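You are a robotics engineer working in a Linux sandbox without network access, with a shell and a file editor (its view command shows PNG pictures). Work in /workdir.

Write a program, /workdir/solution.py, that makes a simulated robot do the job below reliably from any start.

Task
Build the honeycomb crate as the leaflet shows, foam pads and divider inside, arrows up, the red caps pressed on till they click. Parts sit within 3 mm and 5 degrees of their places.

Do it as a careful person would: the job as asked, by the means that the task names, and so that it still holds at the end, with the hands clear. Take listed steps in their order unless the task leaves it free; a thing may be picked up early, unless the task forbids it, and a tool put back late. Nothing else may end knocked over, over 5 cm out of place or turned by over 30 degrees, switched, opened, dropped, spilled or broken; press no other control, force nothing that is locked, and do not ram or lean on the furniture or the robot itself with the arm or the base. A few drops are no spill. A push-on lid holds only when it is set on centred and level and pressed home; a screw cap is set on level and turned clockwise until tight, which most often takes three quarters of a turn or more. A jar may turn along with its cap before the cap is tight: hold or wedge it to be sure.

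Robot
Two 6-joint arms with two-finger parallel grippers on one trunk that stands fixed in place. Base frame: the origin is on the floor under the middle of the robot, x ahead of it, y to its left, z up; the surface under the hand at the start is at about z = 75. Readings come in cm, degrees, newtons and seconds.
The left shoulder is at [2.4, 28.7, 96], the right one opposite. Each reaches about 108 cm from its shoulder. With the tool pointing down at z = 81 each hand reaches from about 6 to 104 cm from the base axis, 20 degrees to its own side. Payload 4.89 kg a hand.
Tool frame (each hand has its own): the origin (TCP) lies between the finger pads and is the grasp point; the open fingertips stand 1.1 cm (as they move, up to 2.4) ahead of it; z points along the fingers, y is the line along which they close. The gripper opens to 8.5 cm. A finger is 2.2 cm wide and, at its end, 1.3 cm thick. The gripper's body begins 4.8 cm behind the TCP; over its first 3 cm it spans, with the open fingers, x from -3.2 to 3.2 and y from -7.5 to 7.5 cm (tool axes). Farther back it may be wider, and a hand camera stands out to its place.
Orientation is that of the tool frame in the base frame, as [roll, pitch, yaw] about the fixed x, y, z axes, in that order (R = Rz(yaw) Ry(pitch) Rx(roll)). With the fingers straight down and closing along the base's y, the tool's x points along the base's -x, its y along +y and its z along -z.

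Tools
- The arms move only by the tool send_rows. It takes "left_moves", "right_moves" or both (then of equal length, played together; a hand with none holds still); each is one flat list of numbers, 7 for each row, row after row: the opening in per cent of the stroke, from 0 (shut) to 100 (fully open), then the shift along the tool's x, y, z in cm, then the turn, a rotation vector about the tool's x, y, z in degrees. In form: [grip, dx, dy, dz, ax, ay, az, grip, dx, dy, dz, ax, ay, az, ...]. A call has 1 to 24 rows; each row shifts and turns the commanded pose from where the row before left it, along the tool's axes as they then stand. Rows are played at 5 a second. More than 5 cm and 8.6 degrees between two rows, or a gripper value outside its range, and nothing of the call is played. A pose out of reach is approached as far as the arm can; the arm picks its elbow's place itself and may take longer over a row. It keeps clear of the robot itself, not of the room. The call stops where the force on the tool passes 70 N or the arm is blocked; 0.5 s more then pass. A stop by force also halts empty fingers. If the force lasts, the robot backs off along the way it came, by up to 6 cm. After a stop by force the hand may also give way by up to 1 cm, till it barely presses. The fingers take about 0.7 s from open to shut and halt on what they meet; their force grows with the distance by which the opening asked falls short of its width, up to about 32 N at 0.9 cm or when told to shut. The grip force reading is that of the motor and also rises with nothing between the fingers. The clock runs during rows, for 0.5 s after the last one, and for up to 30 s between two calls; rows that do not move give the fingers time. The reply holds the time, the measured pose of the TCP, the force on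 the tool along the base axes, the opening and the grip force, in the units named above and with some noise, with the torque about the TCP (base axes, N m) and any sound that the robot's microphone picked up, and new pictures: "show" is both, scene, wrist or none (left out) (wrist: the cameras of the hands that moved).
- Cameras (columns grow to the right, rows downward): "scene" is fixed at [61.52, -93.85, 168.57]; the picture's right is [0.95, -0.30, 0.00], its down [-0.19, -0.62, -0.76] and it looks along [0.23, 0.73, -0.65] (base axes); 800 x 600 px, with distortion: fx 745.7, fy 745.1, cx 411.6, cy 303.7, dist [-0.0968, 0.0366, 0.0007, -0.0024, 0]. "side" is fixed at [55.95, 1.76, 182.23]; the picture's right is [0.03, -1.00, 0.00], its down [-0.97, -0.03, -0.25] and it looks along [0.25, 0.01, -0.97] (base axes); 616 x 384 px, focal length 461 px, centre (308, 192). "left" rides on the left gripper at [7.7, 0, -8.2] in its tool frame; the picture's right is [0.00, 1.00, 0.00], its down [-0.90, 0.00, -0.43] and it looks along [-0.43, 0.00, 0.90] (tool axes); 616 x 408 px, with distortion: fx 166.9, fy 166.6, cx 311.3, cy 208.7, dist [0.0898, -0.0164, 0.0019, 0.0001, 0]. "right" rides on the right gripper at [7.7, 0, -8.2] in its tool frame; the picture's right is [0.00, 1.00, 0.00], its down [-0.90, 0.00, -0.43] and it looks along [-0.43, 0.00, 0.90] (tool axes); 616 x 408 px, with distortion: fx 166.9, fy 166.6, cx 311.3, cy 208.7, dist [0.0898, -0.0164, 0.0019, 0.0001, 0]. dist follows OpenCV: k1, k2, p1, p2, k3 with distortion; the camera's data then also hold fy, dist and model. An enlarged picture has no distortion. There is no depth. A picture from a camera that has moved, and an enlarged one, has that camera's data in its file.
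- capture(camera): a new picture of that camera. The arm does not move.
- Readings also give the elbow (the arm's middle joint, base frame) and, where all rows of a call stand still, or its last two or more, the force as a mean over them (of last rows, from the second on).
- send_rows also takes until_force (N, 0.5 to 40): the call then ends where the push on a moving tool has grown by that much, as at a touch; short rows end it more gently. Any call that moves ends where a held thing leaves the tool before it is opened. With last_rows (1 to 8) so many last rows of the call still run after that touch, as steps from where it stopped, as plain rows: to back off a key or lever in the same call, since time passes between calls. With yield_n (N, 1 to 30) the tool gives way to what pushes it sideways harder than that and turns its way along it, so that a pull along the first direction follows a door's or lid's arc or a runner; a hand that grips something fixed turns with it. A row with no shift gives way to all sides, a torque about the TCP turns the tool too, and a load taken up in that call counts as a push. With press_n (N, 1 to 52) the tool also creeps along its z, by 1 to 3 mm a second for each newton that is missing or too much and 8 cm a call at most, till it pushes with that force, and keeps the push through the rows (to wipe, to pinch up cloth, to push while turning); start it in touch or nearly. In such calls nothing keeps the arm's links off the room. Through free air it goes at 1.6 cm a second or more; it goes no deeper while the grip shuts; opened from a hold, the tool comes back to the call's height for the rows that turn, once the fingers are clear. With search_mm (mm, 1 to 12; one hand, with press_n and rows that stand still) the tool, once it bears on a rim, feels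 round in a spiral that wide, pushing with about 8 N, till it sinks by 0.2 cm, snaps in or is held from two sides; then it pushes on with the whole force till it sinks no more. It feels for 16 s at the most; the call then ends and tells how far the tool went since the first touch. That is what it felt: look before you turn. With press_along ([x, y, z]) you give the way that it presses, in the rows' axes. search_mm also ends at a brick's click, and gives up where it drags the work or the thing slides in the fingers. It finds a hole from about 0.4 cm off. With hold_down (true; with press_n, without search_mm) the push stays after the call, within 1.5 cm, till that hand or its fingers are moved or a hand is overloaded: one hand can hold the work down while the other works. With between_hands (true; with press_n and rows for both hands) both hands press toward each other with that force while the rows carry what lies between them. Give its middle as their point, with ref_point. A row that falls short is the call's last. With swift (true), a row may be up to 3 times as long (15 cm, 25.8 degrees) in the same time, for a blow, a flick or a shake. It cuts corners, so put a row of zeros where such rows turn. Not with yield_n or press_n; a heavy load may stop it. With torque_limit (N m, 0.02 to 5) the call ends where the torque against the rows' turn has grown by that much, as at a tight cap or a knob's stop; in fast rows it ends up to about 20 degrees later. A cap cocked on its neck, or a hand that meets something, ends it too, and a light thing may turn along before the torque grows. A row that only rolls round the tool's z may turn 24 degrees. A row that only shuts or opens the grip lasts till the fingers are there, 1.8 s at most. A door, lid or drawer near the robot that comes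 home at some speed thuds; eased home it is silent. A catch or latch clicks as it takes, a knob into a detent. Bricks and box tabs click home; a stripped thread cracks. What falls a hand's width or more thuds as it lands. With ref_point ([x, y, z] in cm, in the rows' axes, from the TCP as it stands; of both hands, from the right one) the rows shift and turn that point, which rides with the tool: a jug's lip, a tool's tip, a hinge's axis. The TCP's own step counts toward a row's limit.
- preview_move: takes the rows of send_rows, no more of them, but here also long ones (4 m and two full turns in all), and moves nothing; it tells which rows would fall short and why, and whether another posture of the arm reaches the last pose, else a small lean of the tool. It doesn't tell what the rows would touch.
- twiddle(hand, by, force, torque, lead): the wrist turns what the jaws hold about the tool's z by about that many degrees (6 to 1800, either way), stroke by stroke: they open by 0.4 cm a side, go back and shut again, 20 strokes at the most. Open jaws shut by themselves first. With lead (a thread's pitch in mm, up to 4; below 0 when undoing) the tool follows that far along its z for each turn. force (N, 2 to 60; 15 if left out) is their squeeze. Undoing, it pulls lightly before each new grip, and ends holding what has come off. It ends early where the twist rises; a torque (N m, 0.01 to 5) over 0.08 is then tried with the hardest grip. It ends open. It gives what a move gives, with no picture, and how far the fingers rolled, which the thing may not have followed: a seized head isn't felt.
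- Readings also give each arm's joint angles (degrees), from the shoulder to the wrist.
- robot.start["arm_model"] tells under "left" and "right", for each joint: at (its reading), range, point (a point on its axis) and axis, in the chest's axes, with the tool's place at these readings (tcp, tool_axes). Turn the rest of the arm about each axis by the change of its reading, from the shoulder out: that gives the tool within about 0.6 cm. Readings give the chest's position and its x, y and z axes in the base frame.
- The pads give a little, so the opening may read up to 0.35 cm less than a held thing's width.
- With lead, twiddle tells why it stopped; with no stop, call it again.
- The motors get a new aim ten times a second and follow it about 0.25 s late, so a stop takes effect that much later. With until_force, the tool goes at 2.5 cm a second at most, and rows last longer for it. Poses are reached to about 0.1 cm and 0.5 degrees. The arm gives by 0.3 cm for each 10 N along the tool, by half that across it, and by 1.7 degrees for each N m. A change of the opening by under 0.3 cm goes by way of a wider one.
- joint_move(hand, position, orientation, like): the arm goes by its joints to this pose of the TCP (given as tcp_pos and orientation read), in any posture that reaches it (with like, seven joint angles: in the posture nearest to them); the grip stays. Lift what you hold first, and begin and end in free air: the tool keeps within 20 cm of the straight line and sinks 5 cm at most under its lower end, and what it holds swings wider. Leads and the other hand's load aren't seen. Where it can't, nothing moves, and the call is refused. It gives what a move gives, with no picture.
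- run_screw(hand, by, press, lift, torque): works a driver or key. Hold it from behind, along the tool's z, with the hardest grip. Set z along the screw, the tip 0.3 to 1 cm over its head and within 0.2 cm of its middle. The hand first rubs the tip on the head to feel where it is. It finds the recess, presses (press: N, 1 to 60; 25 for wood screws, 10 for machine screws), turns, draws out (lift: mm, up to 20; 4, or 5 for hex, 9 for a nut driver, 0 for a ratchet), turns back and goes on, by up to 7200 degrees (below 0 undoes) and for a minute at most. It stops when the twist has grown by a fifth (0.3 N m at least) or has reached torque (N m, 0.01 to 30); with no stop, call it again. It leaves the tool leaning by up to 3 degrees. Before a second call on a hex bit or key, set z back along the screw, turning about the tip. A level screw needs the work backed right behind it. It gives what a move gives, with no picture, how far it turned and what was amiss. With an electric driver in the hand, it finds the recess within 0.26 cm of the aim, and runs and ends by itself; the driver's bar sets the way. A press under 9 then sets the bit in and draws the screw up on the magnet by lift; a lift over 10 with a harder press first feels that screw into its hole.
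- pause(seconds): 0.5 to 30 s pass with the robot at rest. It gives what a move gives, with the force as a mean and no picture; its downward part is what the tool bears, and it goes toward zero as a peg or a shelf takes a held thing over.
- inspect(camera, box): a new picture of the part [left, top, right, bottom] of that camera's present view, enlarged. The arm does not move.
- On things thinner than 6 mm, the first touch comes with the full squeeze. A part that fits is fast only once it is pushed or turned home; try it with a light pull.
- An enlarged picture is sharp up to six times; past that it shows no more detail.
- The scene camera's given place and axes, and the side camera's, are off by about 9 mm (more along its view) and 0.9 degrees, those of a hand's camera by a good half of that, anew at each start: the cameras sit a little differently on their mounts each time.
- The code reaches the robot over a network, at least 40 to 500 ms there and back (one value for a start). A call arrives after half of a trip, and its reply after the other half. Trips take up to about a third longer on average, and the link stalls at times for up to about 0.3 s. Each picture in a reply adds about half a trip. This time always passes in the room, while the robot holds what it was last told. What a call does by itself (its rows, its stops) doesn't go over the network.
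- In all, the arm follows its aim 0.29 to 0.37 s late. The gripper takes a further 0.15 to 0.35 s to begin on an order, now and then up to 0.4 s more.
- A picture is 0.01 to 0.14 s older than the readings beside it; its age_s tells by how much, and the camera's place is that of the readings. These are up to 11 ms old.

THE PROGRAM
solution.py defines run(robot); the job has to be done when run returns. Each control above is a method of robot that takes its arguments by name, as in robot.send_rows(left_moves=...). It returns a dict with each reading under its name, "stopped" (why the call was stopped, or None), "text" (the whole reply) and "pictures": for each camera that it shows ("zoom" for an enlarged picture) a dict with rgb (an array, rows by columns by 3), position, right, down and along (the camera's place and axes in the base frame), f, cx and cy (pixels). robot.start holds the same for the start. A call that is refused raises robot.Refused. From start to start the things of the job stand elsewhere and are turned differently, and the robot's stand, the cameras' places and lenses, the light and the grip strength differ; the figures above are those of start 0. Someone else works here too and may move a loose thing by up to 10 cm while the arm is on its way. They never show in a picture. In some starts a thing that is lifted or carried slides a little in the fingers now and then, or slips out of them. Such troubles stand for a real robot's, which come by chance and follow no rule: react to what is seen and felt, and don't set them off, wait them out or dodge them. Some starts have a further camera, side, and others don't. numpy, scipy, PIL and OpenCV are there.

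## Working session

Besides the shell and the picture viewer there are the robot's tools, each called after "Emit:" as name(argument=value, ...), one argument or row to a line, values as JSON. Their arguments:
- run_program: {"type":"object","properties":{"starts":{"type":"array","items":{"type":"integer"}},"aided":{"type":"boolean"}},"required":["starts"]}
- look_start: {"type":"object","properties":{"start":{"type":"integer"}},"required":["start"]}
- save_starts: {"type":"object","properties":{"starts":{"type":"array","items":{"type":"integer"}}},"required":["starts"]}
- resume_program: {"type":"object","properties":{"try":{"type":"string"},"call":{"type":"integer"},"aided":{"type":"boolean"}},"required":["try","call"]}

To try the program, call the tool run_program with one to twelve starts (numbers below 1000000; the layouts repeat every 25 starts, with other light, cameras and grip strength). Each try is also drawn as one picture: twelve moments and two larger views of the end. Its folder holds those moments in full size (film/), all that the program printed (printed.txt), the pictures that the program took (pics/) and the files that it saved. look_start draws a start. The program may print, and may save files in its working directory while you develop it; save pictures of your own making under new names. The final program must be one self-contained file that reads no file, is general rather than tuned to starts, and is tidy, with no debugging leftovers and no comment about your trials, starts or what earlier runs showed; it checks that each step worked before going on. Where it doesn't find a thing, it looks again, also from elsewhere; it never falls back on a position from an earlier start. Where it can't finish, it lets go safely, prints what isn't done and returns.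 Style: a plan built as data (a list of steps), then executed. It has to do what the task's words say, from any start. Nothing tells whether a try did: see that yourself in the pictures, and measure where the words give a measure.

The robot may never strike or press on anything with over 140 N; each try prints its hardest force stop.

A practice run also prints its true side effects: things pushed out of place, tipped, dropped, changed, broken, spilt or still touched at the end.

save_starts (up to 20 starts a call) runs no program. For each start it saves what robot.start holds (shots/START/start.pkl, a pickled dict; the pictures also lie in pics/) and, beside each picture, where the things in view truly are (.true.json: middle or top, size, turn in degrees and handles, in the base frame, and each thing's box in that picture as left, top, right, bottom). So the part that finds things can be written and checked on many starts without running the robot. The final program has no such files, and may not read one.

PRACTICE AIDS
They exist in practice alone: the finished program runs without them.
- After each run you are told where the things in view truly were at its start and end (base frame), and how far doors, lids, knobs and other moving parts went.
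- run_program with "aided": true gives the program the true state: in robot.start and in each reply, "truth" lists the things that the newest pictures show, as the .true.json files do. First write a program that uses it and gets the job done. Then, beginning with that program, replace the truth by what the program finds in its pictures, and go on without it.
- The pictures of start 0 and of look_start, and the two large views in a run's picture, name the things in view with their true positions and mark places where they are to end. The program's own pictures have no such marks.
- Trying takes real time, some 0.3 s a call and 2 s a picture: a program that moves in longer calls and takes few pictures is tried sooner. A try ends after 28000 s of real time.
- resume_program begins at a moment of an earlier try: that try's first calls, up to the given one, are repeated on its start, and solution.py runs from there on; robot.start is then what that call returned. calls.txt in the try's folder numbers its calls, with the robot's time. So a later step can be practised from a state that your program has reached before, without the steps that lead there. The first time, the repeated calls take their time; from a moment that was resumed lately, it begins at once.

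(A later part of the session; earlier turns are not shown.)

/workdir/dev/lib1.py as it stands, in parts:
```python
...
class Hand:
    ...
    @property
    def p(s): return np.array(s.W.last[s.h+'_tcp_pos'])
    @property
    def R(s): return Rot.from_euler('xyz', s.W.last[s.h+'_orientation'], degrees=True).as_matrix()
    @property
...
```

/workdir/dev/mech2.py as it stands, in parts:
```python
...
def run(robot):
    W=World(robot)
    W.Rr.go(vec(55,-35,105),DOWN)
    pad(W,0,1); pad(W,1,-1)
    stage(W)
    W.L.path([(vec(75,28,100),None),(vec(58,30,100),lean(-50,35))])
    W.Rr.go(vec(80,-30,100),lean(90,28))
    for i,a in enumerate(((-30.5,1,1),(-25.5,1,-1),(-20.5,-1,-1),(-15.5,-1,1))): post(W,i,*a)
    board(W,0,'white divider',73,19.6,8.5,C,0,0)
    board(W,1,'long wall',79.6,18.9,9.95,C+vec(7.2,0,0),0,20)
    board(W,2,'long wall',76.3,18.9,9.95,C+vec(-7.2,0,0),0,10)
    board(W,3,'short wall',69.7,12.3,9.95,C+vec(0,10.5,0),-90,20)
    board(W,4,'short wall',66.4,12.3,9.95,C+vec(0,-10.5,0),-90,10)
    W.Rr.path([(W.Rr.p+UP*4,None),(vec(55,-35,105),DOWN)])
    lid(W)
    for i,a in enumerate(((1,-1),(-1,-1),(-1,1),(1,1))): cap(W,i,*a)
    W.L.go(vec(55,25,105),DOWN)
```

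View /tmp/m2.png

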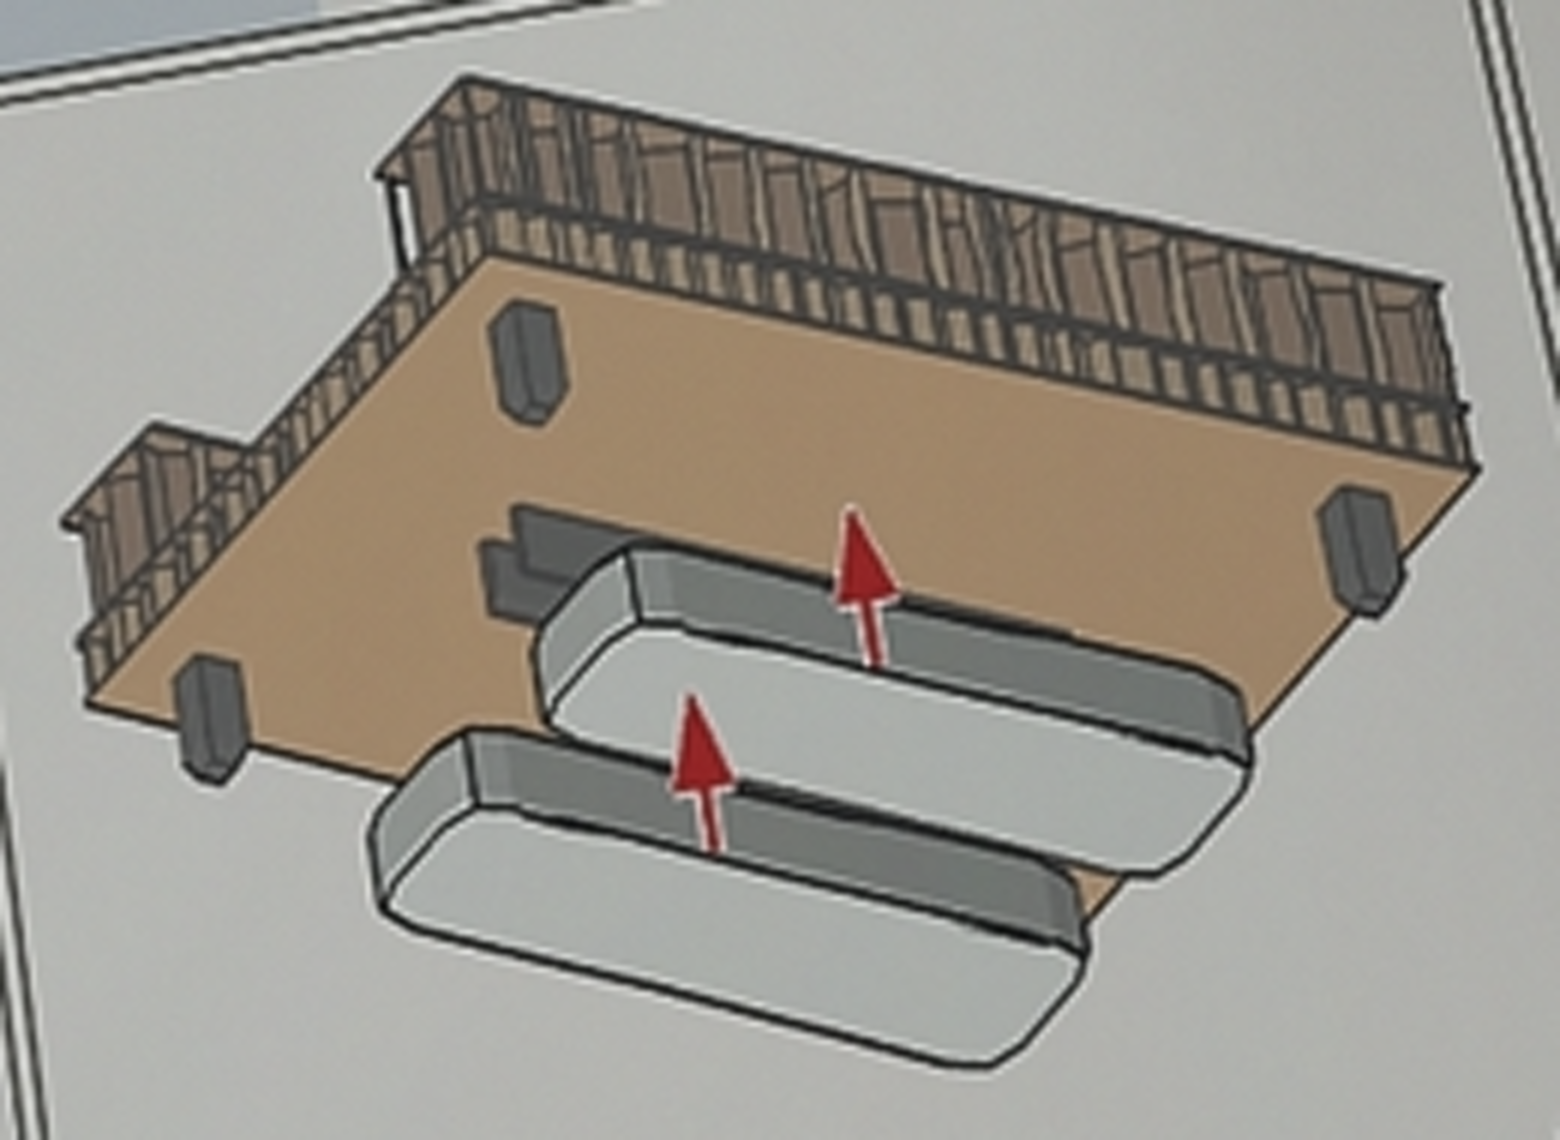

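```bash
mkdir -p /workdir/src && cd /workdir && cat > src/a_geometry.py <<'E'
"""Builds the honeycomb crate: pads, posts, divider, walls, lid and caps, in the leaflet's order.

The parts are found by fitting their drawn shapes to the pictures of the hand cameras, which are
first calibrated on the crate's base. Lengths are in cm, angles in degrees, forces in N.
"""
import itertools
import math
from dataclasses import dataclass, field
from functools import cached_property

import cv2
import numpy as np
from scipy.ndimage import gaussian_filter1d
from scipy.optimize import least_squares
from scipy.spatial import ConvexHull
from scipy.spatial.transform import Rotation

RANDOM = np.random.default_rng(0)
UP = np.array([0.0, 0.0, 1.0])
SIGNS = list(itertools.product((1, -1), repeat=2))


class Trouble(Exception):
    """Something did not go as planned; the message says what."""


# ---------------------------------------------------------------- frames and boxes

def twist(steps):
    """Frames from rows of a shift and a rotation vector."""
    steps = np.asarray(steps, float)
    out = np.tile(np.eye(4), steps.shape[:-1] + (1, 1))
    out[..., :3, 3] = steps[..., :3]
    turns = Rotation.from_rotvec(steps[..., 3:].reshape(-1, 3), degrees=True)
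    out[..., :3, :3] = turns.as_matrix().reshape(out[..., :3, :3].shape)
    return out


def shift(x=0.0, y=0.0, z=0.0):
    return twist([x, y, z, 0, 0, 0])


def turn(x=0.0, y=0.0, z=0.0):
    return twist([0, 0, 0, x, y, z])


def inv(frames):
    return np.linalg.inv(frames)


def apply(frame, points):
    return np.asarray(points, float) @ frame[:3, :3].T + frame[:3, 3]


def rotation_vector(frame):
    return Rotation.from_matrix(frame[:3, :3]).as_rotvec(degrees=True)


def difference(a, b):
    """How far, and by what angle, two frames differ."""
    return np.linalg.norm(a[:3, 3] - b[:3, 3]), np.linalg.norm(rotation_vector(inv(a) @ b))


def between(a, b, step, angle):
    """Evenly spaced frames after a, up to and including b."""
    length, swing = difference(a, b)
    count = max(1, math.ceil(max(length / step, swing / angle)))
    share = np.arange(1, count + 1)[:, None] / count
    out = a @ twist(share * np.r_[0, 0, 0, rotation_vector(inv(a) @ b)])
    out[:, :3, 3] = a[:3, 3] + share * (b[:3, 3] - a[:3, 3])
    return out


def unit(vectors):
    return vectors / np.maximum(np.linalg.norm(vectors, axis=-1, keepdims=True), 1e-9)


def tilt_of(frame):
    return math.degrees(math.acos(np.clip(frame[2, 2], -1, 1)))


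def heading(vector):
    return math.degrees(math.atan2(vector[1], vector[0]))


def leaning(azimuth, tilt):
    """The tool pointing down and leaning toward azimuth, with its camera on the low side."""
    return turn(z=azimuth) @ turn(y=180 - tilt)


@dataclass
class Boxes:
    """Oriented boxes: their frames and half sizes."""
    frames: np.ndarray
    half: np.ndarray

    @staticmethod
    def spanning(*spans):
        """Boxes along the axes, each given as x0, x1, y0, y1, z0, z1."""
        spans = np.array(spans, float).reshape(-1, 3, 2)
        middles = np.c_[spans.mean(2), np.zeros((len(spans), 3))]
        return Boxes(twist(middles), np.abs(spans[..., 1] - spans[..., 0]) / 2)

    @staticmethod
    def join(groups):
        return Boxes(np.concatenate([group.frames for group in groups], -3),
                     np.concatenate([group.half for group in groups]))

    def at(self, poses):
        return Boxes(poses[..., None, :, :] @ self.frames, self.half)

    def corners(self):
        signs = np.array(list(itertools.product((1, -1), repeat=3)))
        local = self.half[:, None] * signs
        return (local @ self.frames[:, :3, :3].swapaxes(1, 2) + self.frames[:, None, :3, 3])

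    def gaps(self, other, far=5.0):
        """For each pose of these boxes, a lower bound of their distance from the others."""
        frames = self.frames.reshape(-1, len(self.half), 4, 4)
        extent = np.einsum('pbij,bj->pbi', np.abs(frames[..., :3, :3]), self.half)
        other_extent = np.einsum('bij,bj->bi', np.abs(other.frames[:, :3, :3]), other.half)
        apart = np.abs(frames[:, :, None, :3, 3] - other.frames[:, :3, 3])
        pose, i, j = np.nonzero((apart - extent[:, :, None] - other_extent).max(-1) < far)
        a, b = frames[pose, i], other.frames[j]
        axes_a, axes_b = a[:, :3, :3].swapaxes(1, 2), b[:, :3, :3].swapaxes(1, 2)
        crossed = np.cross(axes_a[:, :, None], axes_b[:, None]).reshape(-1, 9, 3)
        axes = np.concatenate([axes_a, axes_b, unit(crossed)], 1)
        gap = np.abs(axes @ (b[:, :3, 3:] - a[:, :3, 3:]))
        gap -= np.abs(axes @ a[:, :3, :3]) @ self.half[i][..., None]
        gap -= np.abs(axes @ b[:, :3, :3]) @ other.half[j][..., None]
        gap[np.linalg.norm(axes, axis=2) < 0.5] = -np.inf
        out = np.full(len(frames), far)
        np.minimum.at(out, pose, gap.max((1, 2), initial=-np.inf))
        return out

    def first_hits(self, eye, rays, grow=0.0):
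        """In how many of its own lengths each ray from the eye meets a box."""
        nearest = np.full(len(rays), np.inf)
        for frame, half in zip(self.frames, self.half + grow):
            start = (eye - frame[:3, 3]) @ frame[:3, :3]
            along = frame[:3, :3].T @ rays.T + 1e-12
            one, two = (-half - start)[:, None] / along, (half - start)[:, None] / along
            enter, leave = np.minimum(one, two).max(0), np.maximum(one, two).min(0)
            nearest = np.where((0 < enter) & (enter < leave), np.minimum(nearest, enter), nearest)
        return nearest


E
cat > src/b_parts.py <<'E'
# ---------------------------------------------------------------- the kit

DECK_HEIGHT = 5.3           # top of the base above the bench
HOLDER_HEIGHT = 0.8         # the rack's and the post holder's floor above the bench
PEG_X, PEG_Y = 10.5, 7.2    # the pegs, from the middle of the base
PEG_HEIGHT = 2.4
RAIL_HEIGHT = 1.25
WALL_HEIGHT = 9.95
PIN_TOP = 12.7
LID_THICKNESS = 1.5
PAD_OFFSET = 3.7


def block(x0, x1, y0, y1, z0, z1):
    return list(itertools.product((x0, x1), (y0, y1), (z0, z1)))


def barrel(*rings, sides=24):
    """A round body from rings of radius and height."""
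    angles = np.arange(sides) * 2 * math.pi / sides
    return [(r * math.cos(a), r * math.sin(a), z) for r, z in rings for a in angles]


def outline(corners, normal):
    """The lines of a figure that is drawn on a face."""
    return [(a, b, normal) for a, b in zip(corners, corners[1:] + corners[:1])]


def square(x, y, half, z):
    return [(x + i * half, y + j * half, z) for i, j in ((1, 1), (-1, 1), (-1, -1), (1, -1))]


class Shape:
    """A kind of part: points on its edges and faces to see it by, and boxes to keep clear of."""

    def __init__(self, name, colour, bodies, solids, spacing, lines=(), turns=2):
        self.name, self.colour, self.turns = name, colour, turns
        self.solids = Boxes.spanning(*solids)
        self.hulls = [ConvexHull(np.array(body, float)) for body in bodies]
        self.vertices = np.concatenate([hull.points for hull in self.hulls])
        low, high = self.vertices.min(0), self.vertices.max(0)
        self.middle, self.size = (low + high) / 2, high - low
        self.radius = np.linalg.norm(self.size) / 2
        edges = [edge for hull in self.hulls for edge in self.edges_of(hull)]
        edges += [(np.array(a), np.array(b), normal, normal, True) for a, b, normal in lines]
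        samples = []
        for a, b, left, right, sharp in edges:
            count = max(1, round(np.linalg.norm(b - a) / spacing))
            samples += [np.r_[a + (b - a) * (i + 0.5) / count, unit(b - a), left, right, sharp]
                        for i in range(count)]
        samples = RANDOM.permutation(samples)
        self.points, self.along, self.left, self.right = np.split(samples[:, :12], 4, axis=1)
        self.sharp = samples[:, 12] > 0
        self.skin, self.normals = self.skin_of(self.hulls[0], 48)

    @staticmethod
    def edges_of(hull):
        for face, neighbours in enumerate(hull.neighbors):
            for other in neighbours[neighbours > face]:
                left, right = hull.equations[[face, other], :3]
                if left @ right < 0.9999:
                    a, b = hull.points[np.intersect1d(*hull.simplices[[face, other]])]
                    yield a, b, left, right, left @ right < 0.4

    @staticmethod
    def skin_of(hull, count):
        corners = hull.points[hull.simplices]
        sides = corners[:, 1:] - corners[:, :1]
        area = np.linalg.norm(np.cross(sides[:, 0], sides[:, 1]), axis=1)
        faces = np.searchsorted(area.cumsum(), (np.arange(count) + 0.5) / count * area.sum())
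        faces = RANDOM.permutation(faces)
        points = np.einsum('nk,nkj->nj', RANDOM.dirichlet((1, 1, 1), count), corners[faces])
        return points, hull.equations[faces, :3]

    def hides(self, eye, points):
        """Which of its own points the shape hides from an eye given in its own frame."""
        hidden = np.zeros(len(points), bool)
        for hull in self.hulls:
            normals, offsets = hull.equations[:, :3], hull.equations[:, 3] + 0.02
            rate = (points - eye) @ normals.T + 1e-12
            cross = -(normals @ eye + offsets) / rate
            enter = np.where(rate < 0, cross, 0).max(1)
            hidden |= enter < np.where(rate > 0, cross, 1).min(1).clip(max=1)
        return hidden


def make_base():
    pegs = [(x * PEG_X - 0.54, x * PEG_X + 0.54, y * PEG_Y - 0.54, y * PEG_Y + 0.54, 0, 2.0)
            for x, y in SIGNS]
    rails = [(-6.85, 6.85, 0.55 * side, 0.88 * side, 0, RAIL_HEIGHT) for side in (1, -1)]
    bodies = [block(-12.5, 12.5, -9.2, 9.2, -0.02, 0)] + [block(*rail) for rail in rails]
    bodies += [block(*peg) + square(x * PEG_X, y * PEG_Y, 0.32, PEG_HEIGHT)
               for peg, (x, y) in zip(pegs, SIGNS)]
    solids = [(-12.5, 12.5, -9.2, 9.2, -DECK_HEIGHT, 0), (-14, 14, -10.7, 10.7, -DECK_HEIGHT, -3)]
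    solids += rails + [peg[:5] + (PEG_HEIGHT,) for peg in pegs]
    return Shape('base', 'card', bodies, solids, 0.6)


def make_post():
    """Its channels open toward +x and +y."""
    core = (-1, 1, -1, 1, 0, WALL_HEIGHT)
    bodies = [block(*core), barrel((0.5, WALL_HEIGHT), (0.5, 12.2), (0.28, PIN_TOP), sides=16)]
    for side in (1, -1):
        section = [(0.6, 0), (0.85, 0), (0.85, WALL_HEIGHT), (0.78, WALL_HEIGHT), (0.6, 9.35)]
        flange = [(out, side * across, z) for out in (1, 2.1) for across, z in section]
        bodies += [flange, [(y, x, z) for x, y, z in flange]]
    solids = [core, (-0.5, 0.5, -0.5, 0.5, WALL_HEIGHT, PIN_TOP),
              (1, 2.1, -0.85, 0.85, 0, WALL_HEIGHT), (-0.85, 0.85, 1, 2.1, 0, WALL_HEIGHT)]
    return Shape('post', 'blue', bodies, solids, 0.6, turns=1)


def make_board(name, colour, length, height):
    span = (-length / 2, length / 2, -0.5, 0.5, 0, height)
    return Shape(name, colour, [block(*span)], [span], 0.5)


def make_lid():
    plate = (-12.5, 12.5, -9.2, 9.2, 0, LID_THICKNESS)
    handle = (-6, 6, -2, 2, LID_THICKNESS, 4.5)
    holes = [line for x, y in SIGNS
             for line in outline(square(x * PEG_X, y * PEG_Y, 0.62, LID_THICKNESS), UP)]
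    return Shape('lid', 'card', [block(*plate), block(*handle)], [plate, handle], 0.6, holes)


def make_pad():
    plan = [(6.9, 2.4), (7.75, 2.1), (8.0, 0.9)]
    rings = [(0.25, 0.0), (0.0, 0.4), (0.0, 1.6), (0.25, 2.0)]
    body = [(i * (x - inset), j * (y - inset), z)
            for x, y in plan for inset, z in rings for i, j in SIGNS]
    shape = Shape('pad', 'white', [body], [(-8, 8, -2.4, 2.4, 0, 2)], 0.4)
    shape.sharp[:] = False
    return shape


def make_cap():
    body = barrel((1.4, 0), (1.4, 1.72), (1.32, 1.8))
    return Shape('cap', 'red', [body], [(-1.3, 1.3, -1.3, 1.3, 0, 1.8)], 0.25, turns=24)


BASE, POST, LID, PAD, CAP = make_base(), make_post(), make_lid(), make_pad(), make_cap()
DIVIDER = make_board('divider', 'pale', 19.6, 8.5)
LONG_WALL = make_board('long wall', 'card', 18.9, WALL_HEIGHT)
SHORT_WALL = make_board('short wall', 'card', 12.3, WALL_HEIGHT)
BOARDS = (DIVIDER, LONG_WALL, SHORT_WALL)


# ---------------------------------------------------------------- the robot's body

CAMERA = shift(7.7, 0, -8.2) @ turn(y=-25.47) @ turn(z=90)


def fingertip(opening):
    """How far the fingertips stand ahead of the TCP."""
    return math.sqrt(5.7 ** 2 - (opening / 2 - 0.6) ** 2) - 3.3


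def gripper_boxes(opening):
    face, tip = opening / 2, fingertip(opening)
    spans = [(-3.2, 3.2, -4.3, 4.3, -8, -4.8), (-3.7, 3.7, -3.7, 3.7, -29, -8),
             (-5.6, 0, -2, 2, -12.3, -8.1)]
    for side in (1, -1):
        spans += [(-1.1, 1.1, side * face, side * (face + 0.72), tip - 3.75, tip),
                  (-0.9, 0.9, side * face, side * (face + 1.3), tip - 3.75, tip - 0.9),
                  (-1.4, 1.4, side * face, side * (face + 3.1), tip - 5.0, tip - 3.35),
                  (-1.95, 1.95, side * min(face + 0.3, 1.3), side * (face + 1.8), -4.8, tip - 3.9),
                  (-1.4, 1.4, side * 4.3, side * 7.5, -8, -3.4)]
    housing = Boxes.spanning((-2.3, 2.3, -0.6, 2.4, -3.4, -0.3)).at(CAMERA)
    return Boxes.join([Boxes.spanning(*spans), housing])


E
cat > src/c_vision.py <<'E'
# ---------------------------------------------------------------- pictures

DIRECTIONS = 8              # edges are sorted by so many directions
COARSE = 4                  # pixels to a cell of the map of what is in the way


@dataclass
class Camera:
    """A hand camera: how it sits on its mount, and the colour that it gives to grey."""
    error: np.ndarray = field(default_factory=lambda: np.zeros(6))
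    balance: np.ndarray = field(default_factory=lambda: np.ones(3, np.float32))

    def adapt(self, rgb):
        pixels = rgb.reshape(-1, 3).astype(np.float32)
        high, low = pixels.max(1), pixels.min(1)
        grey = np.median(pixels[(high > 50) & (high < 235) & (low > 0.68 * high)], axis=0)
        self.balance = grey.mean() / grey


class View:
    """An undistorted picture, with the pose of the hand that took it."""

    def __init__(self, picture, camera, tool, body):
        self.camera, self.tool, self.body = camera, tool, body
        self.rgb = picture['rgb'].astype(np.float32) * camera.balance / 255
        self.focal, self.centre = picture['f'], np.array([picture['cx'], picture['cy']])
        self.size = np.array(self.rgb.shape[1::-1])
        self.colours, self.distances = {}, {}

    @property
    def pose(self):
        return self.tool @ CAMERA @ twist(self.camera.error)

    def project(self, points, pose=None):
        local = apply(inv(self.pose if pose is None else pose), points)
        return local[:, :2] / np.maximum(local[:, 2:], 0.1) * self.focal + self.centre

    @cached_property
    def tones(self):
        return np.sqrt(cv2.GaussianBlur(self.rgb, (0, 0), 0.8) + 0.01)

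    @cached_property
    def slopes(self):
        return [cv2.Sobel(self.tones, cv2.CV_32F, *order) / 8 for order in ((1, 0), (0, 1))]

    @cached_property
    def faint(self):
        """The weakest slope that counts as an edge rather than as grain."""
        return max(0.004, 3.5 * float(np.percentile(np.hypot(*self.slopes).mean(2), 30)))

    def colour(self, name):
        if name not in self.colours:
            smooth = cv2.GaussianBlur(self.rgb, (0, 0), 1.0)
            hue, strength, value = cv2.split(cv2.cvtColor(smooth, cv2.COLOR_RGB2HSV))
            plain = (strength < 0.25) & (value > 0.15)
            bench = np.percentile(value[plain], 30) if plain.any() else 1.0
            self.colours[name] = {
                'card': (hue > 13) & (hue < 56) & (strength > 0.3),
                'red': ((hue < 13) | (hue > 335)) & (strength > 0.4) & (value > 0.08),
                'blue': (hue > 195) & (hue < 260) & (strength > 0.3),
                'white': plain & (value > 1.2 * bench),
                'pale': (strength < 0.55) & (value > 0.12)}[name]
        return self.colours[name]

    def edge_distances(self, colour):
        """For each direction, how far each pixel is from an edge that borders on the colour."""
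        if colour not in self.distances:
            dx, dy = self.slopes
            channel = (dx ** 2 + dy ** 2).argmax(2)[..., None]
            dx, dy = (np.take_along_axis(d, channel, 2)[..., 0] for d in (dx, dy))
            scale = 100 / self.faint
            edges = cv2.Canny((dx * scale).astype(np.int16), (dy * scale).astype(np.int16),
                              100, 180, L2gradient=True) > 0
            edges &= cv2.dilate(self.colour(colour).astype(np.uint8), np.ones((7, 7))) > 0
            direction = np.arctan2(dx, -dy) * DIRECTIONS / math.pi
            maps = []
            for index in range(DIRECTIONS):
                off = np.abs((direction - index + DIRECTIONS / 2) % DIRECTIONS - DIRECTIONS / 2)
                maps.append(cv2.distanceTransform((~(edges & (off < 1))).astype(np.uint8),
                                                  cv2.DIST_L2, 5))
            self.distances[colour] = np.array(maps).clip(max=1000)
        return self.distances[colour]

    def free_depth(self, others):
        """How far the camera sees, cell by cell, before the robot or the other boxes."""
        columns, rows = -(-self.size // COARSE)
        pixels = (np.mgrid[:rows, :columns].reshape(2, -1).T[:, ::-1] + 0.5) * COARSE
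        rays = np.c_[(pixels - self.centre) / self.focal, np.ones(len(pixels))]
        boxes = Boxes.join([self.body, *others]).at(inv(self.pose))
        depth = boxes.first_hits(np.zeros(3), rays).clip(max=1e4).reshape(rows, columns)
        return cv2.erode(depth.astype(np.float32), np.ones((3, 3)))

    def nearest_edges(self, pixels, normals, reach):
        """The offset along each normal of the likeliest edge within reach, or nan."""
        steps = np.arange(-reach - 2, reach + 2.1, 0.5)
        profile = 0
        for aside in (-2, -1, 0, 1, 2):
            start = pixels + aside * normals[:, ::-1] * (1, -1)
            spots = (start[:, None] + normals[:, None] * steps[:, None]).astype(np.float32)
            profile = profile + cv2.remap(self.tones, spots, None, cv2.INTER_LINEAR,
                                          borderMode=cv2.BORDER_REPLICATE) / 5
        slope = 2 * np.sqrt((gaussian_filter1d(profile, 1.0, axis=1, order=1) ** 2).mean(2))
        before, here, after = slope[:, :-2], slope[:, 1:-1], slope[:, 2:]
        peak = (here >= before) & (here > after) & (here > 0.6 * self.faint)
        peak &= np.abs(steps[1:-1]) <= reach
        merit = peak * np.sqrt(here) * np.exp(-(steps[1:-1] / reach) ** 2)
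        best = np.arange(len(pixels)), merit.argmax(1)
        bend = np.minimum(before[best] - 2 * here[best] + after[best], -1e-9)
        offset = steps[1:-1][best[1]] + 0.25 * (before[best] - after[best]) / bend
        return np.where(peak[best], offset, np.nan)


# ---------------------------------------------------------------- fitting shapes to pictures

@dataclass
class Fit:
    pose: np.ndarray
    edges: float            # share of the edges in view that the pictures show
    colour: float           # share of the surface in view that has the right colour

    @property
    def merit(self):
        return self.edges + 0.5 * self.colour

    @property
    def good(self):
        return self.edges > 0.55 and self.colour > 0.6


class Matcher:
    """Compares poses of one shape with some views, in which the other boxes may hide it."""

    def __init__(self, shape, views, others=()):
        self.shape, self.views = shape, views
        self.depths = [view.free_depth(others) for view in views]

    def sight(self, view, free, local, points):
        """Pixels, depths and visibility of the points, for each pose in the camera's frame."""
        x, y, z = (local[:, :3] @ np.c_[points, np.ones(len(points))].T.astype(np.float32)
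                   ).swapaxes(0, 1)
        depth = np.maximum(z, 0.1)
        u, v = x / depth * view.focal + view.centre[0], y / depth * view.focal + view.centre[1]
        seen = (z > 1) & (u > 3) & (v > 3) & (u < view.size[0] - 4) & (v < view.size[1] - 4)
        u, v = ((w + 0.5).astype(np.int32) * seen for w in (u, v))
        seen &= depth < free[v // COARSE, u // COARSE] + 0.5
        return u, v, (x / depth, y / depth, depth), seen

    @staticmethod
    def facing(local, points, normals):
        eyes = -np.einsum('nji,nj->ni', local[:, :3, :3], local[:, :3, 3])
        return eyes @ normals.T.astype(np.float32) > (points * normals).sum(1)

    def contours(self, local, some):
        shape = self.shape
        left = self.facing(local, shape.points[some], shape.left[some])
        right = self.facing(local, shape.points[some], shape.right[some])
        return (left ^ right) | (left & right & shape.sharp[some])

    def colour_share(self, poses):
        shape, right, count = self.shape, 0.0, 2.0
        for view, free in zip(self.views, self.depths):
            local = (inv(view.pose) @ poses).astype(np.float32)
            u, v, _, seen = self.sight(view, free, local, shape.skin)
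            seen &= self.facing(local, shape.skin, shape.normals)
            right = right + (seen & view.colour(shape.colour)[v, u]).sum(1)
            count = count + seen.sum(1)
        return right / count

    def edge_share(self, poses, tolerance, some):
        shape, near, count = self.shape, 0.0, 1e-6
        for view, free in zip(self.views, self.depths):
            local = (inv(view.pose) @ poses).astype(np.float32)
            u, v, (x, y, z), seen = self.sight(view, free, local, shape.points[some])
            contour = self.contours(local, some)
            dx, dy, dz = (local[:, :3, :3] @ shape.along[some].T.astype(np.float32)).swapaxes(0, 1)
            direction = np.rint(np.arctan2(dy - y * dz, dx - x * dz) * (DIRECTIONS / math.pi))
            off = view.edge_distances(shape.colour)[direction.astype(np.int32) % DIRECTIONS, v, u]
            near = near + ((seen & contour) / (1 + (off / (1 + tolerance * view.focal / z)) ** 2)
                           ).sum(1)
            count = count + (contour * (0.15 + 0.85 * seen)).sum(1)
        return near / count

    def rate(self, poses, tolerance, some=slice(400)):
        batches = np.array_split(poses, 1 + len(poses) // 2000)
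        return np.concatenate([self.edge_share(batch, tolerance, some)
                               + 0.5 * self.colour_share(batch) for batch in batches])

    def search(self, pose, pivot, spread, tries=1500):
        """The best rated pose within the spread of shifts and turns about the pivot frame."""
        spread = np.asarray(spread, float)
        grain = np.r_[1, 1, 1, np.full(3, 57 / self.shape.radius)] * (spread > 0)
        free = spread > 0
        first = np.clip((np.prod(spread[free] / grain[free]) / tries) ** (1 / free.sum()), 0.08, 1)

        def poses(steps):
            return pivot @ twist(steps) @ inv(pivot) @ pose

        flock = RANDOM.uniform(-1, 1, (tries, 6)) * spread
        flock[:tries // 5] *= RANDOM.uniform(0, 0.3, (tries // 5, 1))
        for tolerance in np.geomspace(first, 0.03, 7):
            order = np.argsort(-self.rate(poses(flock), tolerance))
            flock = flock[order[:40]]
            a, b, c = (flock[RANDOM.integers(len(flock), size=240)] for _ in range(3))
            jitter = RANDOM.normal(size=a.shape) * RANDOM.uniform(0, 1, (240, 1)) * tolerance
            young = a + RANDOM.uniform(0, 0.7, (240, 1)) * (b - c) + jitter * grain
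            flock = np.r_[flock, young.clip(-spread, spread)]
        return poses(flock[0])

    def matches(self, view, free, pose, reach):
        """The shape's points in view, the edges found for them and the normals of these."""
        shape = self.shape
        local = (inv(view.pose) @ pose)[None].astype(np.float32)
        seen = self.sight(view, free, local, shape.points)[3][0] & self.contours(local, ...)[0]
        seen[seen] = ~shape.hides(inv(local[0])[:3, 3], shape.points[seen])
        points = shape.points[seen]
        pixels = view.project(apply(pose, points))
        along = view.project(apply(pose, points + 0.05 * shape.along[seen])) - pixels
        normals = unit(along)[:, ::-1] * (1, -1)
        offsets = view.nearest_edges(pixels, normals, reach) if len(points) else np.zeros(0)
        found = np.isfinite(offsets)
        edges = pixels + normals * offsets[:, None]
        return points[found], edges[found], normals[found], len(points)

    def all_matches(self, pose, reach):
        return [self.matches(view, free, pose, reach)
                for view, free in zip(self.views, self.depths)]

    def misfit(self, matches, pose, cameras=None):
        cameras = cameras or [view.pose for view in self.views]
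        return np.concatenate([((view.project(apply(pose, points), camera) - edges) * normals
                                ).sum(1) for view, camera, (points, edges, normals, _)
                               in zip(self.views, cameras, matches)])

    def polish(self, pose, pivot, spread):
        """Moves the pose onto the nearest edges, to a fraction of a pixel."""
        spread = np.asarray(spread, float)
        basis = np.diag(spread)[spread > 0]

        def moved(amounts):
            return pivot @ twist(amounts @ basis) @ inv(pivot) @ pose

        amounts = np.zeros(len(basis))
        for reach in (4, 3, 2):
            matches = self.all_matches(moved(amounts), reach)
            amounts = least_squares(lambda a: np.r_[self.misfit(matches, moved(a)), a], amounts,
                                    loss='cauchy', f_scale=reach / 3, max_nfev=8).x
        return self.judge(moved(amounts))

    def judge(self, pose):
        matches = self.all_matches(pose, 2)
        close = np.abs(self.misfit(matches, pose)) < 1.6
        return Fit(pose, close.sum() / (4 + sum(match[3] for match in matches)),
                   float(self.colour_share(pose[None])[0]))

    def fit(self, pose, spread, pivot=None, tries=1500):
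        """The pose near the given one that the views show; by default it turns on the spot."""
        if pivot is None:
            pivot = shift(*apply(pose, self.shape.middle))
        return self.polish(self.search(pose, pivot, spread, tries), pivot, spread)

    def discover(self, seeds, spread, count):
        """Fits from the most promising of many poses that lie well apart, the best first."""
        share = np.concatenate([self.colour_share(batch)
                                for batch in np.array_split(seeds, 1 + len(seeds) // 20000)])
        seeds = seeds[np.argsort(-share)[:min(30000, max(1, (share > 0.5).sum()))]]
        seeds = seeds[np.argsort(-self.rate(seeds, max(spread[:2]) / 3, slice(120)))]
        corners = self.shape.solids.corners()[0]
        fits = []
        while len(seeds) and len(fits) < count:
            fits.append(self.fit(seeds[0], spread, tries=500))
            moves = (seeds - seeds[0])[:, :3] @ np.c_[corners, np.ones(8)].T
            seeds = seeds[np.linalg.norm(moves, axis=1).max(1) > max(spread[:2])]
        return sorted(fits, key=lambda fit: -fit.merit)


def calibrate(camera, views, base):
    """Finds how the camera sits on its hand from views of the base; returns the base's fit."""
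    matchers = [Matcher(BASE, [view]) for view in views]
    fits = [matcher.fit(base, (2.5, 2.5, 2.5, 0, 0, 3), tries=3000) for matcher in matchers]
    fits = [matcher.polish(fit.pose, base, (1, 1, 1, 1, 1, 1))
            for matcher, fit in zip(matchers, fits)]
    matches = [matcher.all_matches(fit.pose, 2)[0] for matcher, fit in zip(matchers, fits)]
    together = Matcher(BASE, views)

    def placed(values):
        return base @ twist([*values[6:9], 0, 0, values[9]])

    def misfit(values):
        cameras = [view.tool @ CAMERA @ twist(values[:6]) for view in views]
        return np.r_[together.misfit(matches, placed(values), cameras), 0.2 * values[:6]]

    values = np.r_[camera.error, np.zeros(4)]
    for reach in (6, 3, 2, 2):
        values = least_squares(misfit, values, loss='cauchy', f_scale=reach / 2).x
        camera.error = values[:6]
        together = Matcher(BASE, views)
        matches = together.all_matches(placed(values), max(2, reach / 2))
    return together.judge(placed(values))


E
cat > dev/t.py <<'E'
import sys,glob,pickle,time
src=''.join(open(f).read() for f in sorted(glob.glob('/workdir/src/[a-z]_*.py')))
exec(compile(src,'sol','exec'),globals())
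np.set_printoptions(precision=3,suppress=True,linewidth=170)
def tool_of(st,h):
    T=np.eye(4); T[:3,3]=st[h+'_tcp_pos']; T[:3,:3]=Rotation.from_euler('xyz',st[h+'_orientation'],degrees=True).as_matrix(); return T
def load(f,h,cam):
    d=pickle.load(open(f,'rb')); st=d['state']
    body=Boxes.join([gripper_boxes(st[k+'_width']).at(tool_of(st,k)) for k in ('left','right')])
    v=View(d['pic'],cam,tool_of(st,h),body); v.st=st; v.raw=d['pic']['rgb']; return v
def overlay(m,pose,i=0,sc=2,shade=True):
    v=m.views[i]; im=(np.clip(v.rgb,0,1)**.8*255).astype(np.uint8)[:,:,::-1].copy()
    im=cv2.resize(im,None,fx=sc,fy=sc,interpolation=cv2.INTER_CUBIC)
    shape=m.shape; local=(inv(v.pose)@pose)[None].astype(np.float32)
    seen=m.sight(v,m.depths[i],local,shape.points)[3][0]&m.contours(local,...)[0]
    seen[seen]=~shape.hides(inv(local[0])[:3,3],shape.points[seen])
    pts,edges,normals,n=m.matches(v,m.depths[i],pose,2)
    ok={tuple(p) for p,e,nn in zip(pts,edges,normals) if abs((v.project(apply(pose,[p]))[0]-e)@nn)<1.6}
    for p,q in zip(shape.points[seen],v.project(apply(pose,shape.points[seen]))):
        cv2.circle(im,tuple(int(x) for x in ((q+.5)*sc-.5)*16),int(16*max(1,sc*.6)),(0,255,0) if tuple(p) in ok else (255,0,255),-1,cv2.LINE_AA,4)
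    if shade:
        d=cv2.resize(m.depths[i],None,fx=COARSE*sc,fy=COARSE*sc,interpolation=cv2.INTER_NEAREST)[:im.shape[0],:im.shape[1]]
        cs,_=cv2.findContours((d<1000).astype(np.uint8),cv2.RETR_LIST,cv2.CHAIN_APPROX_SIMPLE); cv2.drawContours(im,cs,-1,(255,255,0),1)
    return im
def sheet(ims,nc,out='/tmp/m2.png',names=None):
    h=max(i.shape[0] for i in ims); w=max(i.shape[1] for i in ims)
    c=np.zeros(((len(ims)+nc-1)//nc*h,nc*w,3),np.uint8)
    for k,i in enumerate(ims):
        y,x=k//nc*h,k%nc*w; c[y:y+i.shape[0],x:x+i.shape[1]]=i
        if names: cv2.putText(c,names[k],(x+4,y+14),0,.5,(0,255,255),1)
    cv2.imwrite(out,c)
def show(T): return np.r_[T[:3,3],Rotation.from_matrix(T[:3,:3]).as_euler('xyz',degrees=True)]
E
cat > /tmp/a.py <<'E'
exec(open('dev/t.py').read())
print(CAMERA)
for s in (0,3):
  for h in ('left','right'):
    cam=Camera(); vs=[load(f'runs/006_start{s}/cal_{h}{i}.pkl',h,cam) for i in range(6)]
    t=time.time(); f=calibrate(cam,vs,shift(75.9,4.6,80)@turn(z=91))
    print(s,h,CAMERA[:3,:3]@cam.error[:3],cam.error[3:],show(f.pose),f.edges,f.colour,time.time()-t,vs[0].faint)
m=Matcher(BASE,vs); sheet([overlay(m,f.pose,i,1) for i in range(6)],3)
E
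python3 /tmp/a.py
```

```text
[[ 0.    -0.903 -0.43   7.7  ]
 [ 1.     0.     0.     0.   ]
 [ 0.    -0.43   0.903 -8.2  ]
 [ 0.     0.     0.     1.   ]]
0 left [0.085 0.236 0.079] [-0.324  0.577  0.27 ] [75.218  4.018 80.289  0.     0.    90.055] 0.9391377852916315 0.952054794520548 6.065570592880249 0.004012216231785715
0 right [-0.015  0.009 -0.463] [ 0.009  0.108 -0.562] [75.183  4.003 80.271  0.     0.    90.065] 0.9228802726885386 0.9655172413793104 5.657513618469238 0.004484530771151185
3 left [ 0.566 -0.23  -0.551] [-0.066 -0.097 -0.482] [75.188  4.021 80.286  0.     0.    89.836] 0.9223918575063613 0.9517241379310345 5.183441877365112 0.004459568532183766
3 right [-0.163 -0.081  0.778] [-0.06  -0.592 -0.2  ] [75.188  4.005 80.21   0.     0.    90.134] 0.9010851419031719 0.9862068965517241 5.451382875442505 0.004051063675433397
```

View /tmp/m2.png

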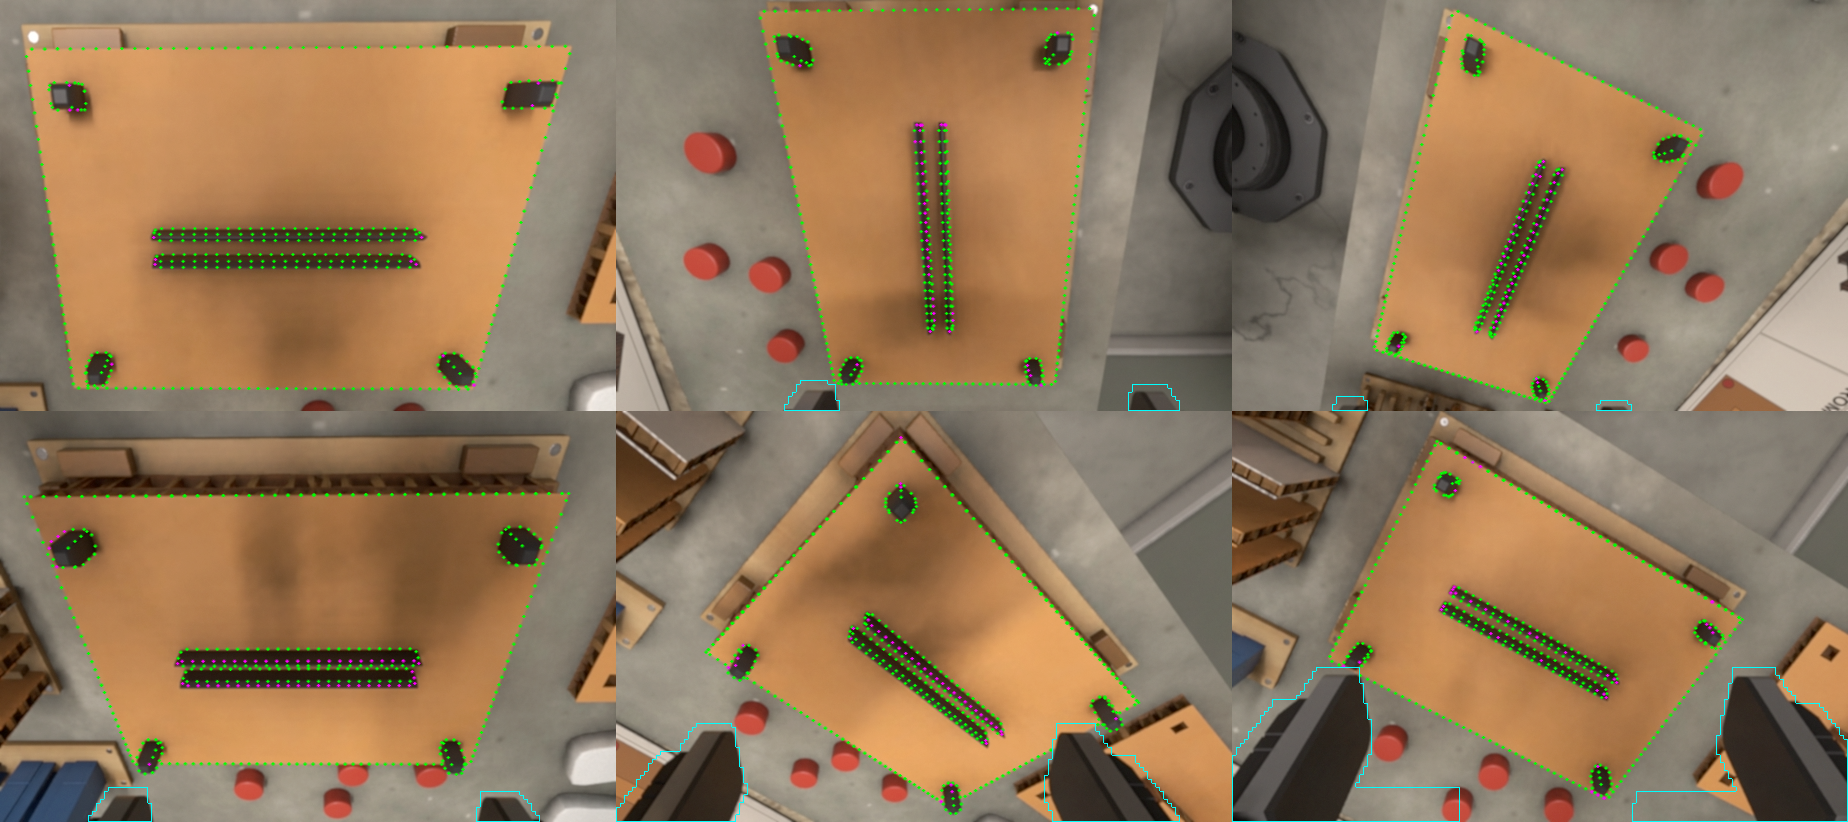

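```bash
cd /workdir; cat > /tmp/a.py <<'E'
exec(open('dev/t.py').read())
import copy
def tones_raw(self): return cv2.GaussianBlur(self.rgb,(0,0),0.8)
sq=View.__dict__['tones']
for mode in ('raw','sqrt'):
 for s in (0,3):
  for h in ('left','right'):
    cam=Camera(); vs=[load(f'runs/006_start{s}/cal_{h}{i}.pkl',h,cam) for i in range(6)]
    if mode=='raw':
        for v in vs: v.slopes; v.tones=tones_raw(v)
    f=calibrate(cam,vs,shift(75.9,4.6,80)@turn(z=91))
    # outline only
    m=Matcher(BASE,vs); base=f.pose; out=[]
    for sel in ('outline','outline+pegs'):
        values=np.r_[cam.error,np.zeros(4)]
        ms=m.all_matches(base,3)
        keep=lambda p:(np.abs(p[:,0])>12.4)|(np.abs(p[:,1])>9.1)|((np.abs(p[:,1])>5)&(sel!='outline'))
        ms=[(p[keep(p)],e[keep(p)],n[keep(p)],c) for p,e,n,c in ms]
        pl=lambda v:base@twist([*v[6:9],0,0,v[9]])
        r=least_squares(lambda v:m.misfit(ms,pl(v),[w.tool@CAMERA@twist(v[:6]) for w in vs]),values,loss='cauchy',f_scale=.7)
        v=r.x; print(mode,s,h,sel,CAMERA[:3,:3]@v[:3],v[3:6],show(pl(v))[[0,1,2,5]],round(np.median(np.abs(r.fun)),2))
E
python3 /tmp/a.py
```

```text
raw 0 left outline [0.085 0.236 0.029] [-0.33   0.581  0.216] [75.219  4.014 80.325 90.121] 0.11
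raw 0 left outline+pegs [0.093 0.245 0.042] [-0.342  0.566  0.203] [75.219  4.012 80.314 90.118] 0.16
raw 0 right outline [-0.034 -0.003 -0.521] [ 0.035  0.113 -0.508] [75.185  4.002 80.307 90.019] 0.16
raw 0 right outline+pegs [-0.025 -0.007 -0.503] [ 0.021  0.119 -0.51 ] [75.185  4.002 80.291 90.024] 0.21
raw 3 left outline [ 0.578 -0.238 -0.582] [-0.089 -0.086 -0.514] [75.183  4.016 80.306 89.882] 0.1
raw 3 left outline+pegs [ 0.583 -0.231 -0.573] [-0.098 -0.098 -0.526] [75.184  4.016 80.298 89.881] 0.16
raw 3 right outline [-0.206 -0.119  0.659] [ 0.018 -0.539 -0.17 ] [75.18   4.004 80.305 90.131] 0.26
raw 3 right outline+pegs [-0.201 -0.115  0.679] [ 0.011 -0.543 -0.162] [75.184  4.007 80.282 90.124] 0.36
sqrt 0 left outline [0.069 0.223 0.029] [-0.308  0.609  0.215] [75.22   4.018 80.328 90.13 ] 0.14
sqrt 0 left outline+pegs [0.078 0.237 0.042] [-0.319  0.585  0.203] [75.218  4.016 80.316 90.124] 0.21
sqrt 0 right outline [-0.049 -0.005 -0.523] [ 0.056  0.111 -0.5  ] [75.186  4.    80.311 90.014] 0.19
sqrt 0 right outline+pegs [-0.036 -0.007 -0.499] [ 0.037  0.116 -0.506] [75.185  4.001 80.29  90.02 ] 0.24
sqrt 3 left outline [ 0.559 -0.255 -0.585] [-0.063 -0.051 -0.517] [75.185  4.021 80.312 89.898] 0.12
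sqrt 3 left outline+pegs [ 0.566 -0.24  -0.576] [-0.072 -0.077 -0.527] [75.184  4.019 80.303 89.888] 0.19
sqrt 3 right outline [-0.224 -0.117  0.666] [ 0.046 -0.546 -0.168] [75.179  4.002 80.3   90.122] 0.31
sqrt 3 right outline+pegs [-0.221 -0.113  0.692] [ 0.042 -0.55  -0.153] [75.184  4.005 80.269 90.113] 0.47
```

```bash
cd /workdir; python3 - <<'E'
import re
p='src/c_vision.py'; s=open(p).read()
s=s.replace("""        return np.sqrt(cv2.GaussianBlur(self.rgb, (0, 0), 0.8) + 0.01)
""","""        return cv2.GaussianBlur(self.rgb, (0, 0), 0.8)
""")
s=s.replace("""        return [cv2.Sobel(self.tones, cv2.CV_32F, *order) / 8 for order in ((1, 0), (0, 1))]""","""        eased = np.sqrt(self.tones + 0.01)
        return [cv2.Sobel(eased, cv2.CV_32F, *order) / 8 for order in ((1, 0), (0, 1))]""")
s=s.replace("""        slope = 2 * np.sqrt((gaussian_filter1d(profile, 1.0, axis=1, order=1) ** 2).mean(2))
""","""        slope = gaussian_filter1d(profile, 1.0, axis=1, order=1) ** 2
        slope = np.sqrt((slope / (profile.mean(1, keepdims=True) + 0.01)).mean(2))
""")
open(p,'w').write(s)
E
cat > /tmp/a.py <<'E'
exec(open('dev/t.py').read())
cams={}
for h in ('left','right'):
    cam=cams[h]=Camera(); vs=[load(f'runs/006_start0/cal_{h}{i}.pkl',h,cam) for i in range(6)]
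    f=calibrate(cam,vs,shift(75.9,4.6,80)@turn(z=91)); print(show(f.pose),cam.error)
pickle.dump({h:c.error for h,c in cams.items()},open('dev/cams0.pkl','wb'))
import os
def L(n):
    d=pickle.load(open(f'runs/007_start0/{n}.pkl','rb')); pos=np.array(d['pic']['position'])
    h=min(('left','right'),key=lambda h:np.linalg.norm(np.array(d['state'][h+'_tcp_pos'])-pos))
    return load(f'runs/007_start0/{n}.pkl',h,cams[h])
ims=[]
def do(shape,names,pose,spread,others=()):
    m=Matcher(shape,[L(n) for n in names],others); t=time.time(); f=m.fit(pose,spread); print(shape.name,names,show(f.pose),round(f.edges,2),round(f.colour,2),round(time.time()-t,2))
    for i in range(len(names)): ims.append(overlay(m,f.pose,i,1))
do(BASE,['rail_a','rail_b'],shift(75.2,4,80.3)@turn(z=90),(.1,.1,0,0,0,.1))
do(POST,['post_a','post_b','post_c'],shift(90,-25.5,75.8)@turn(z=90),(1,1,1,0,0,10))
do(PAD,['pad_a'],shift(89,31,75)@turn(z=90),(1,1,0,0,0,10))
do(LID,['lid_a','lid_b'],shift(75.2,37.7,75)@turn(z=90),(1,1,0,0,0,10))
do(LONG_WALL,['rack_a'],shift(79.6,-24.5,75.8)@turn(z=90),(1,1,0,0,0,10))
sheet(ims,3)
E
python3 /tmp/a.py
```

```text
[75.217  4.013 80.294  0.     0.    90.058] [ 0.243 -0.12   0.022 -0.347  0.559  0.263]
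[75.184  4.004 80.276  0.     0.    90.054] [ 0.015  0.211 -0.424 -0.001  0.098 -0.556]
base ['rail_a', 'rail_b'] [75.225  4.154 80.3    0.     0.    89.98 ] 0.74 0.7 0.67
post ['post_a', 'post_b', 'post_c'] [ 90.014 -25.495  75.781   0.      0.     90.165] 0.84 0.59 1.15
pad ['pad_a'] [89.169 31.024 75.     0.     0.    89.91 ] 0.8 0.84 0.39
lid ['lid_a', 'lid_b'] [75.205 37.704 75.     0.     0.    91.431] 0.97 0.89 0.71
long wall ['rack_a'] [ 79.533 -24.467  75.8     0.      0.     89.685] 0.93 0.92 0.3
```

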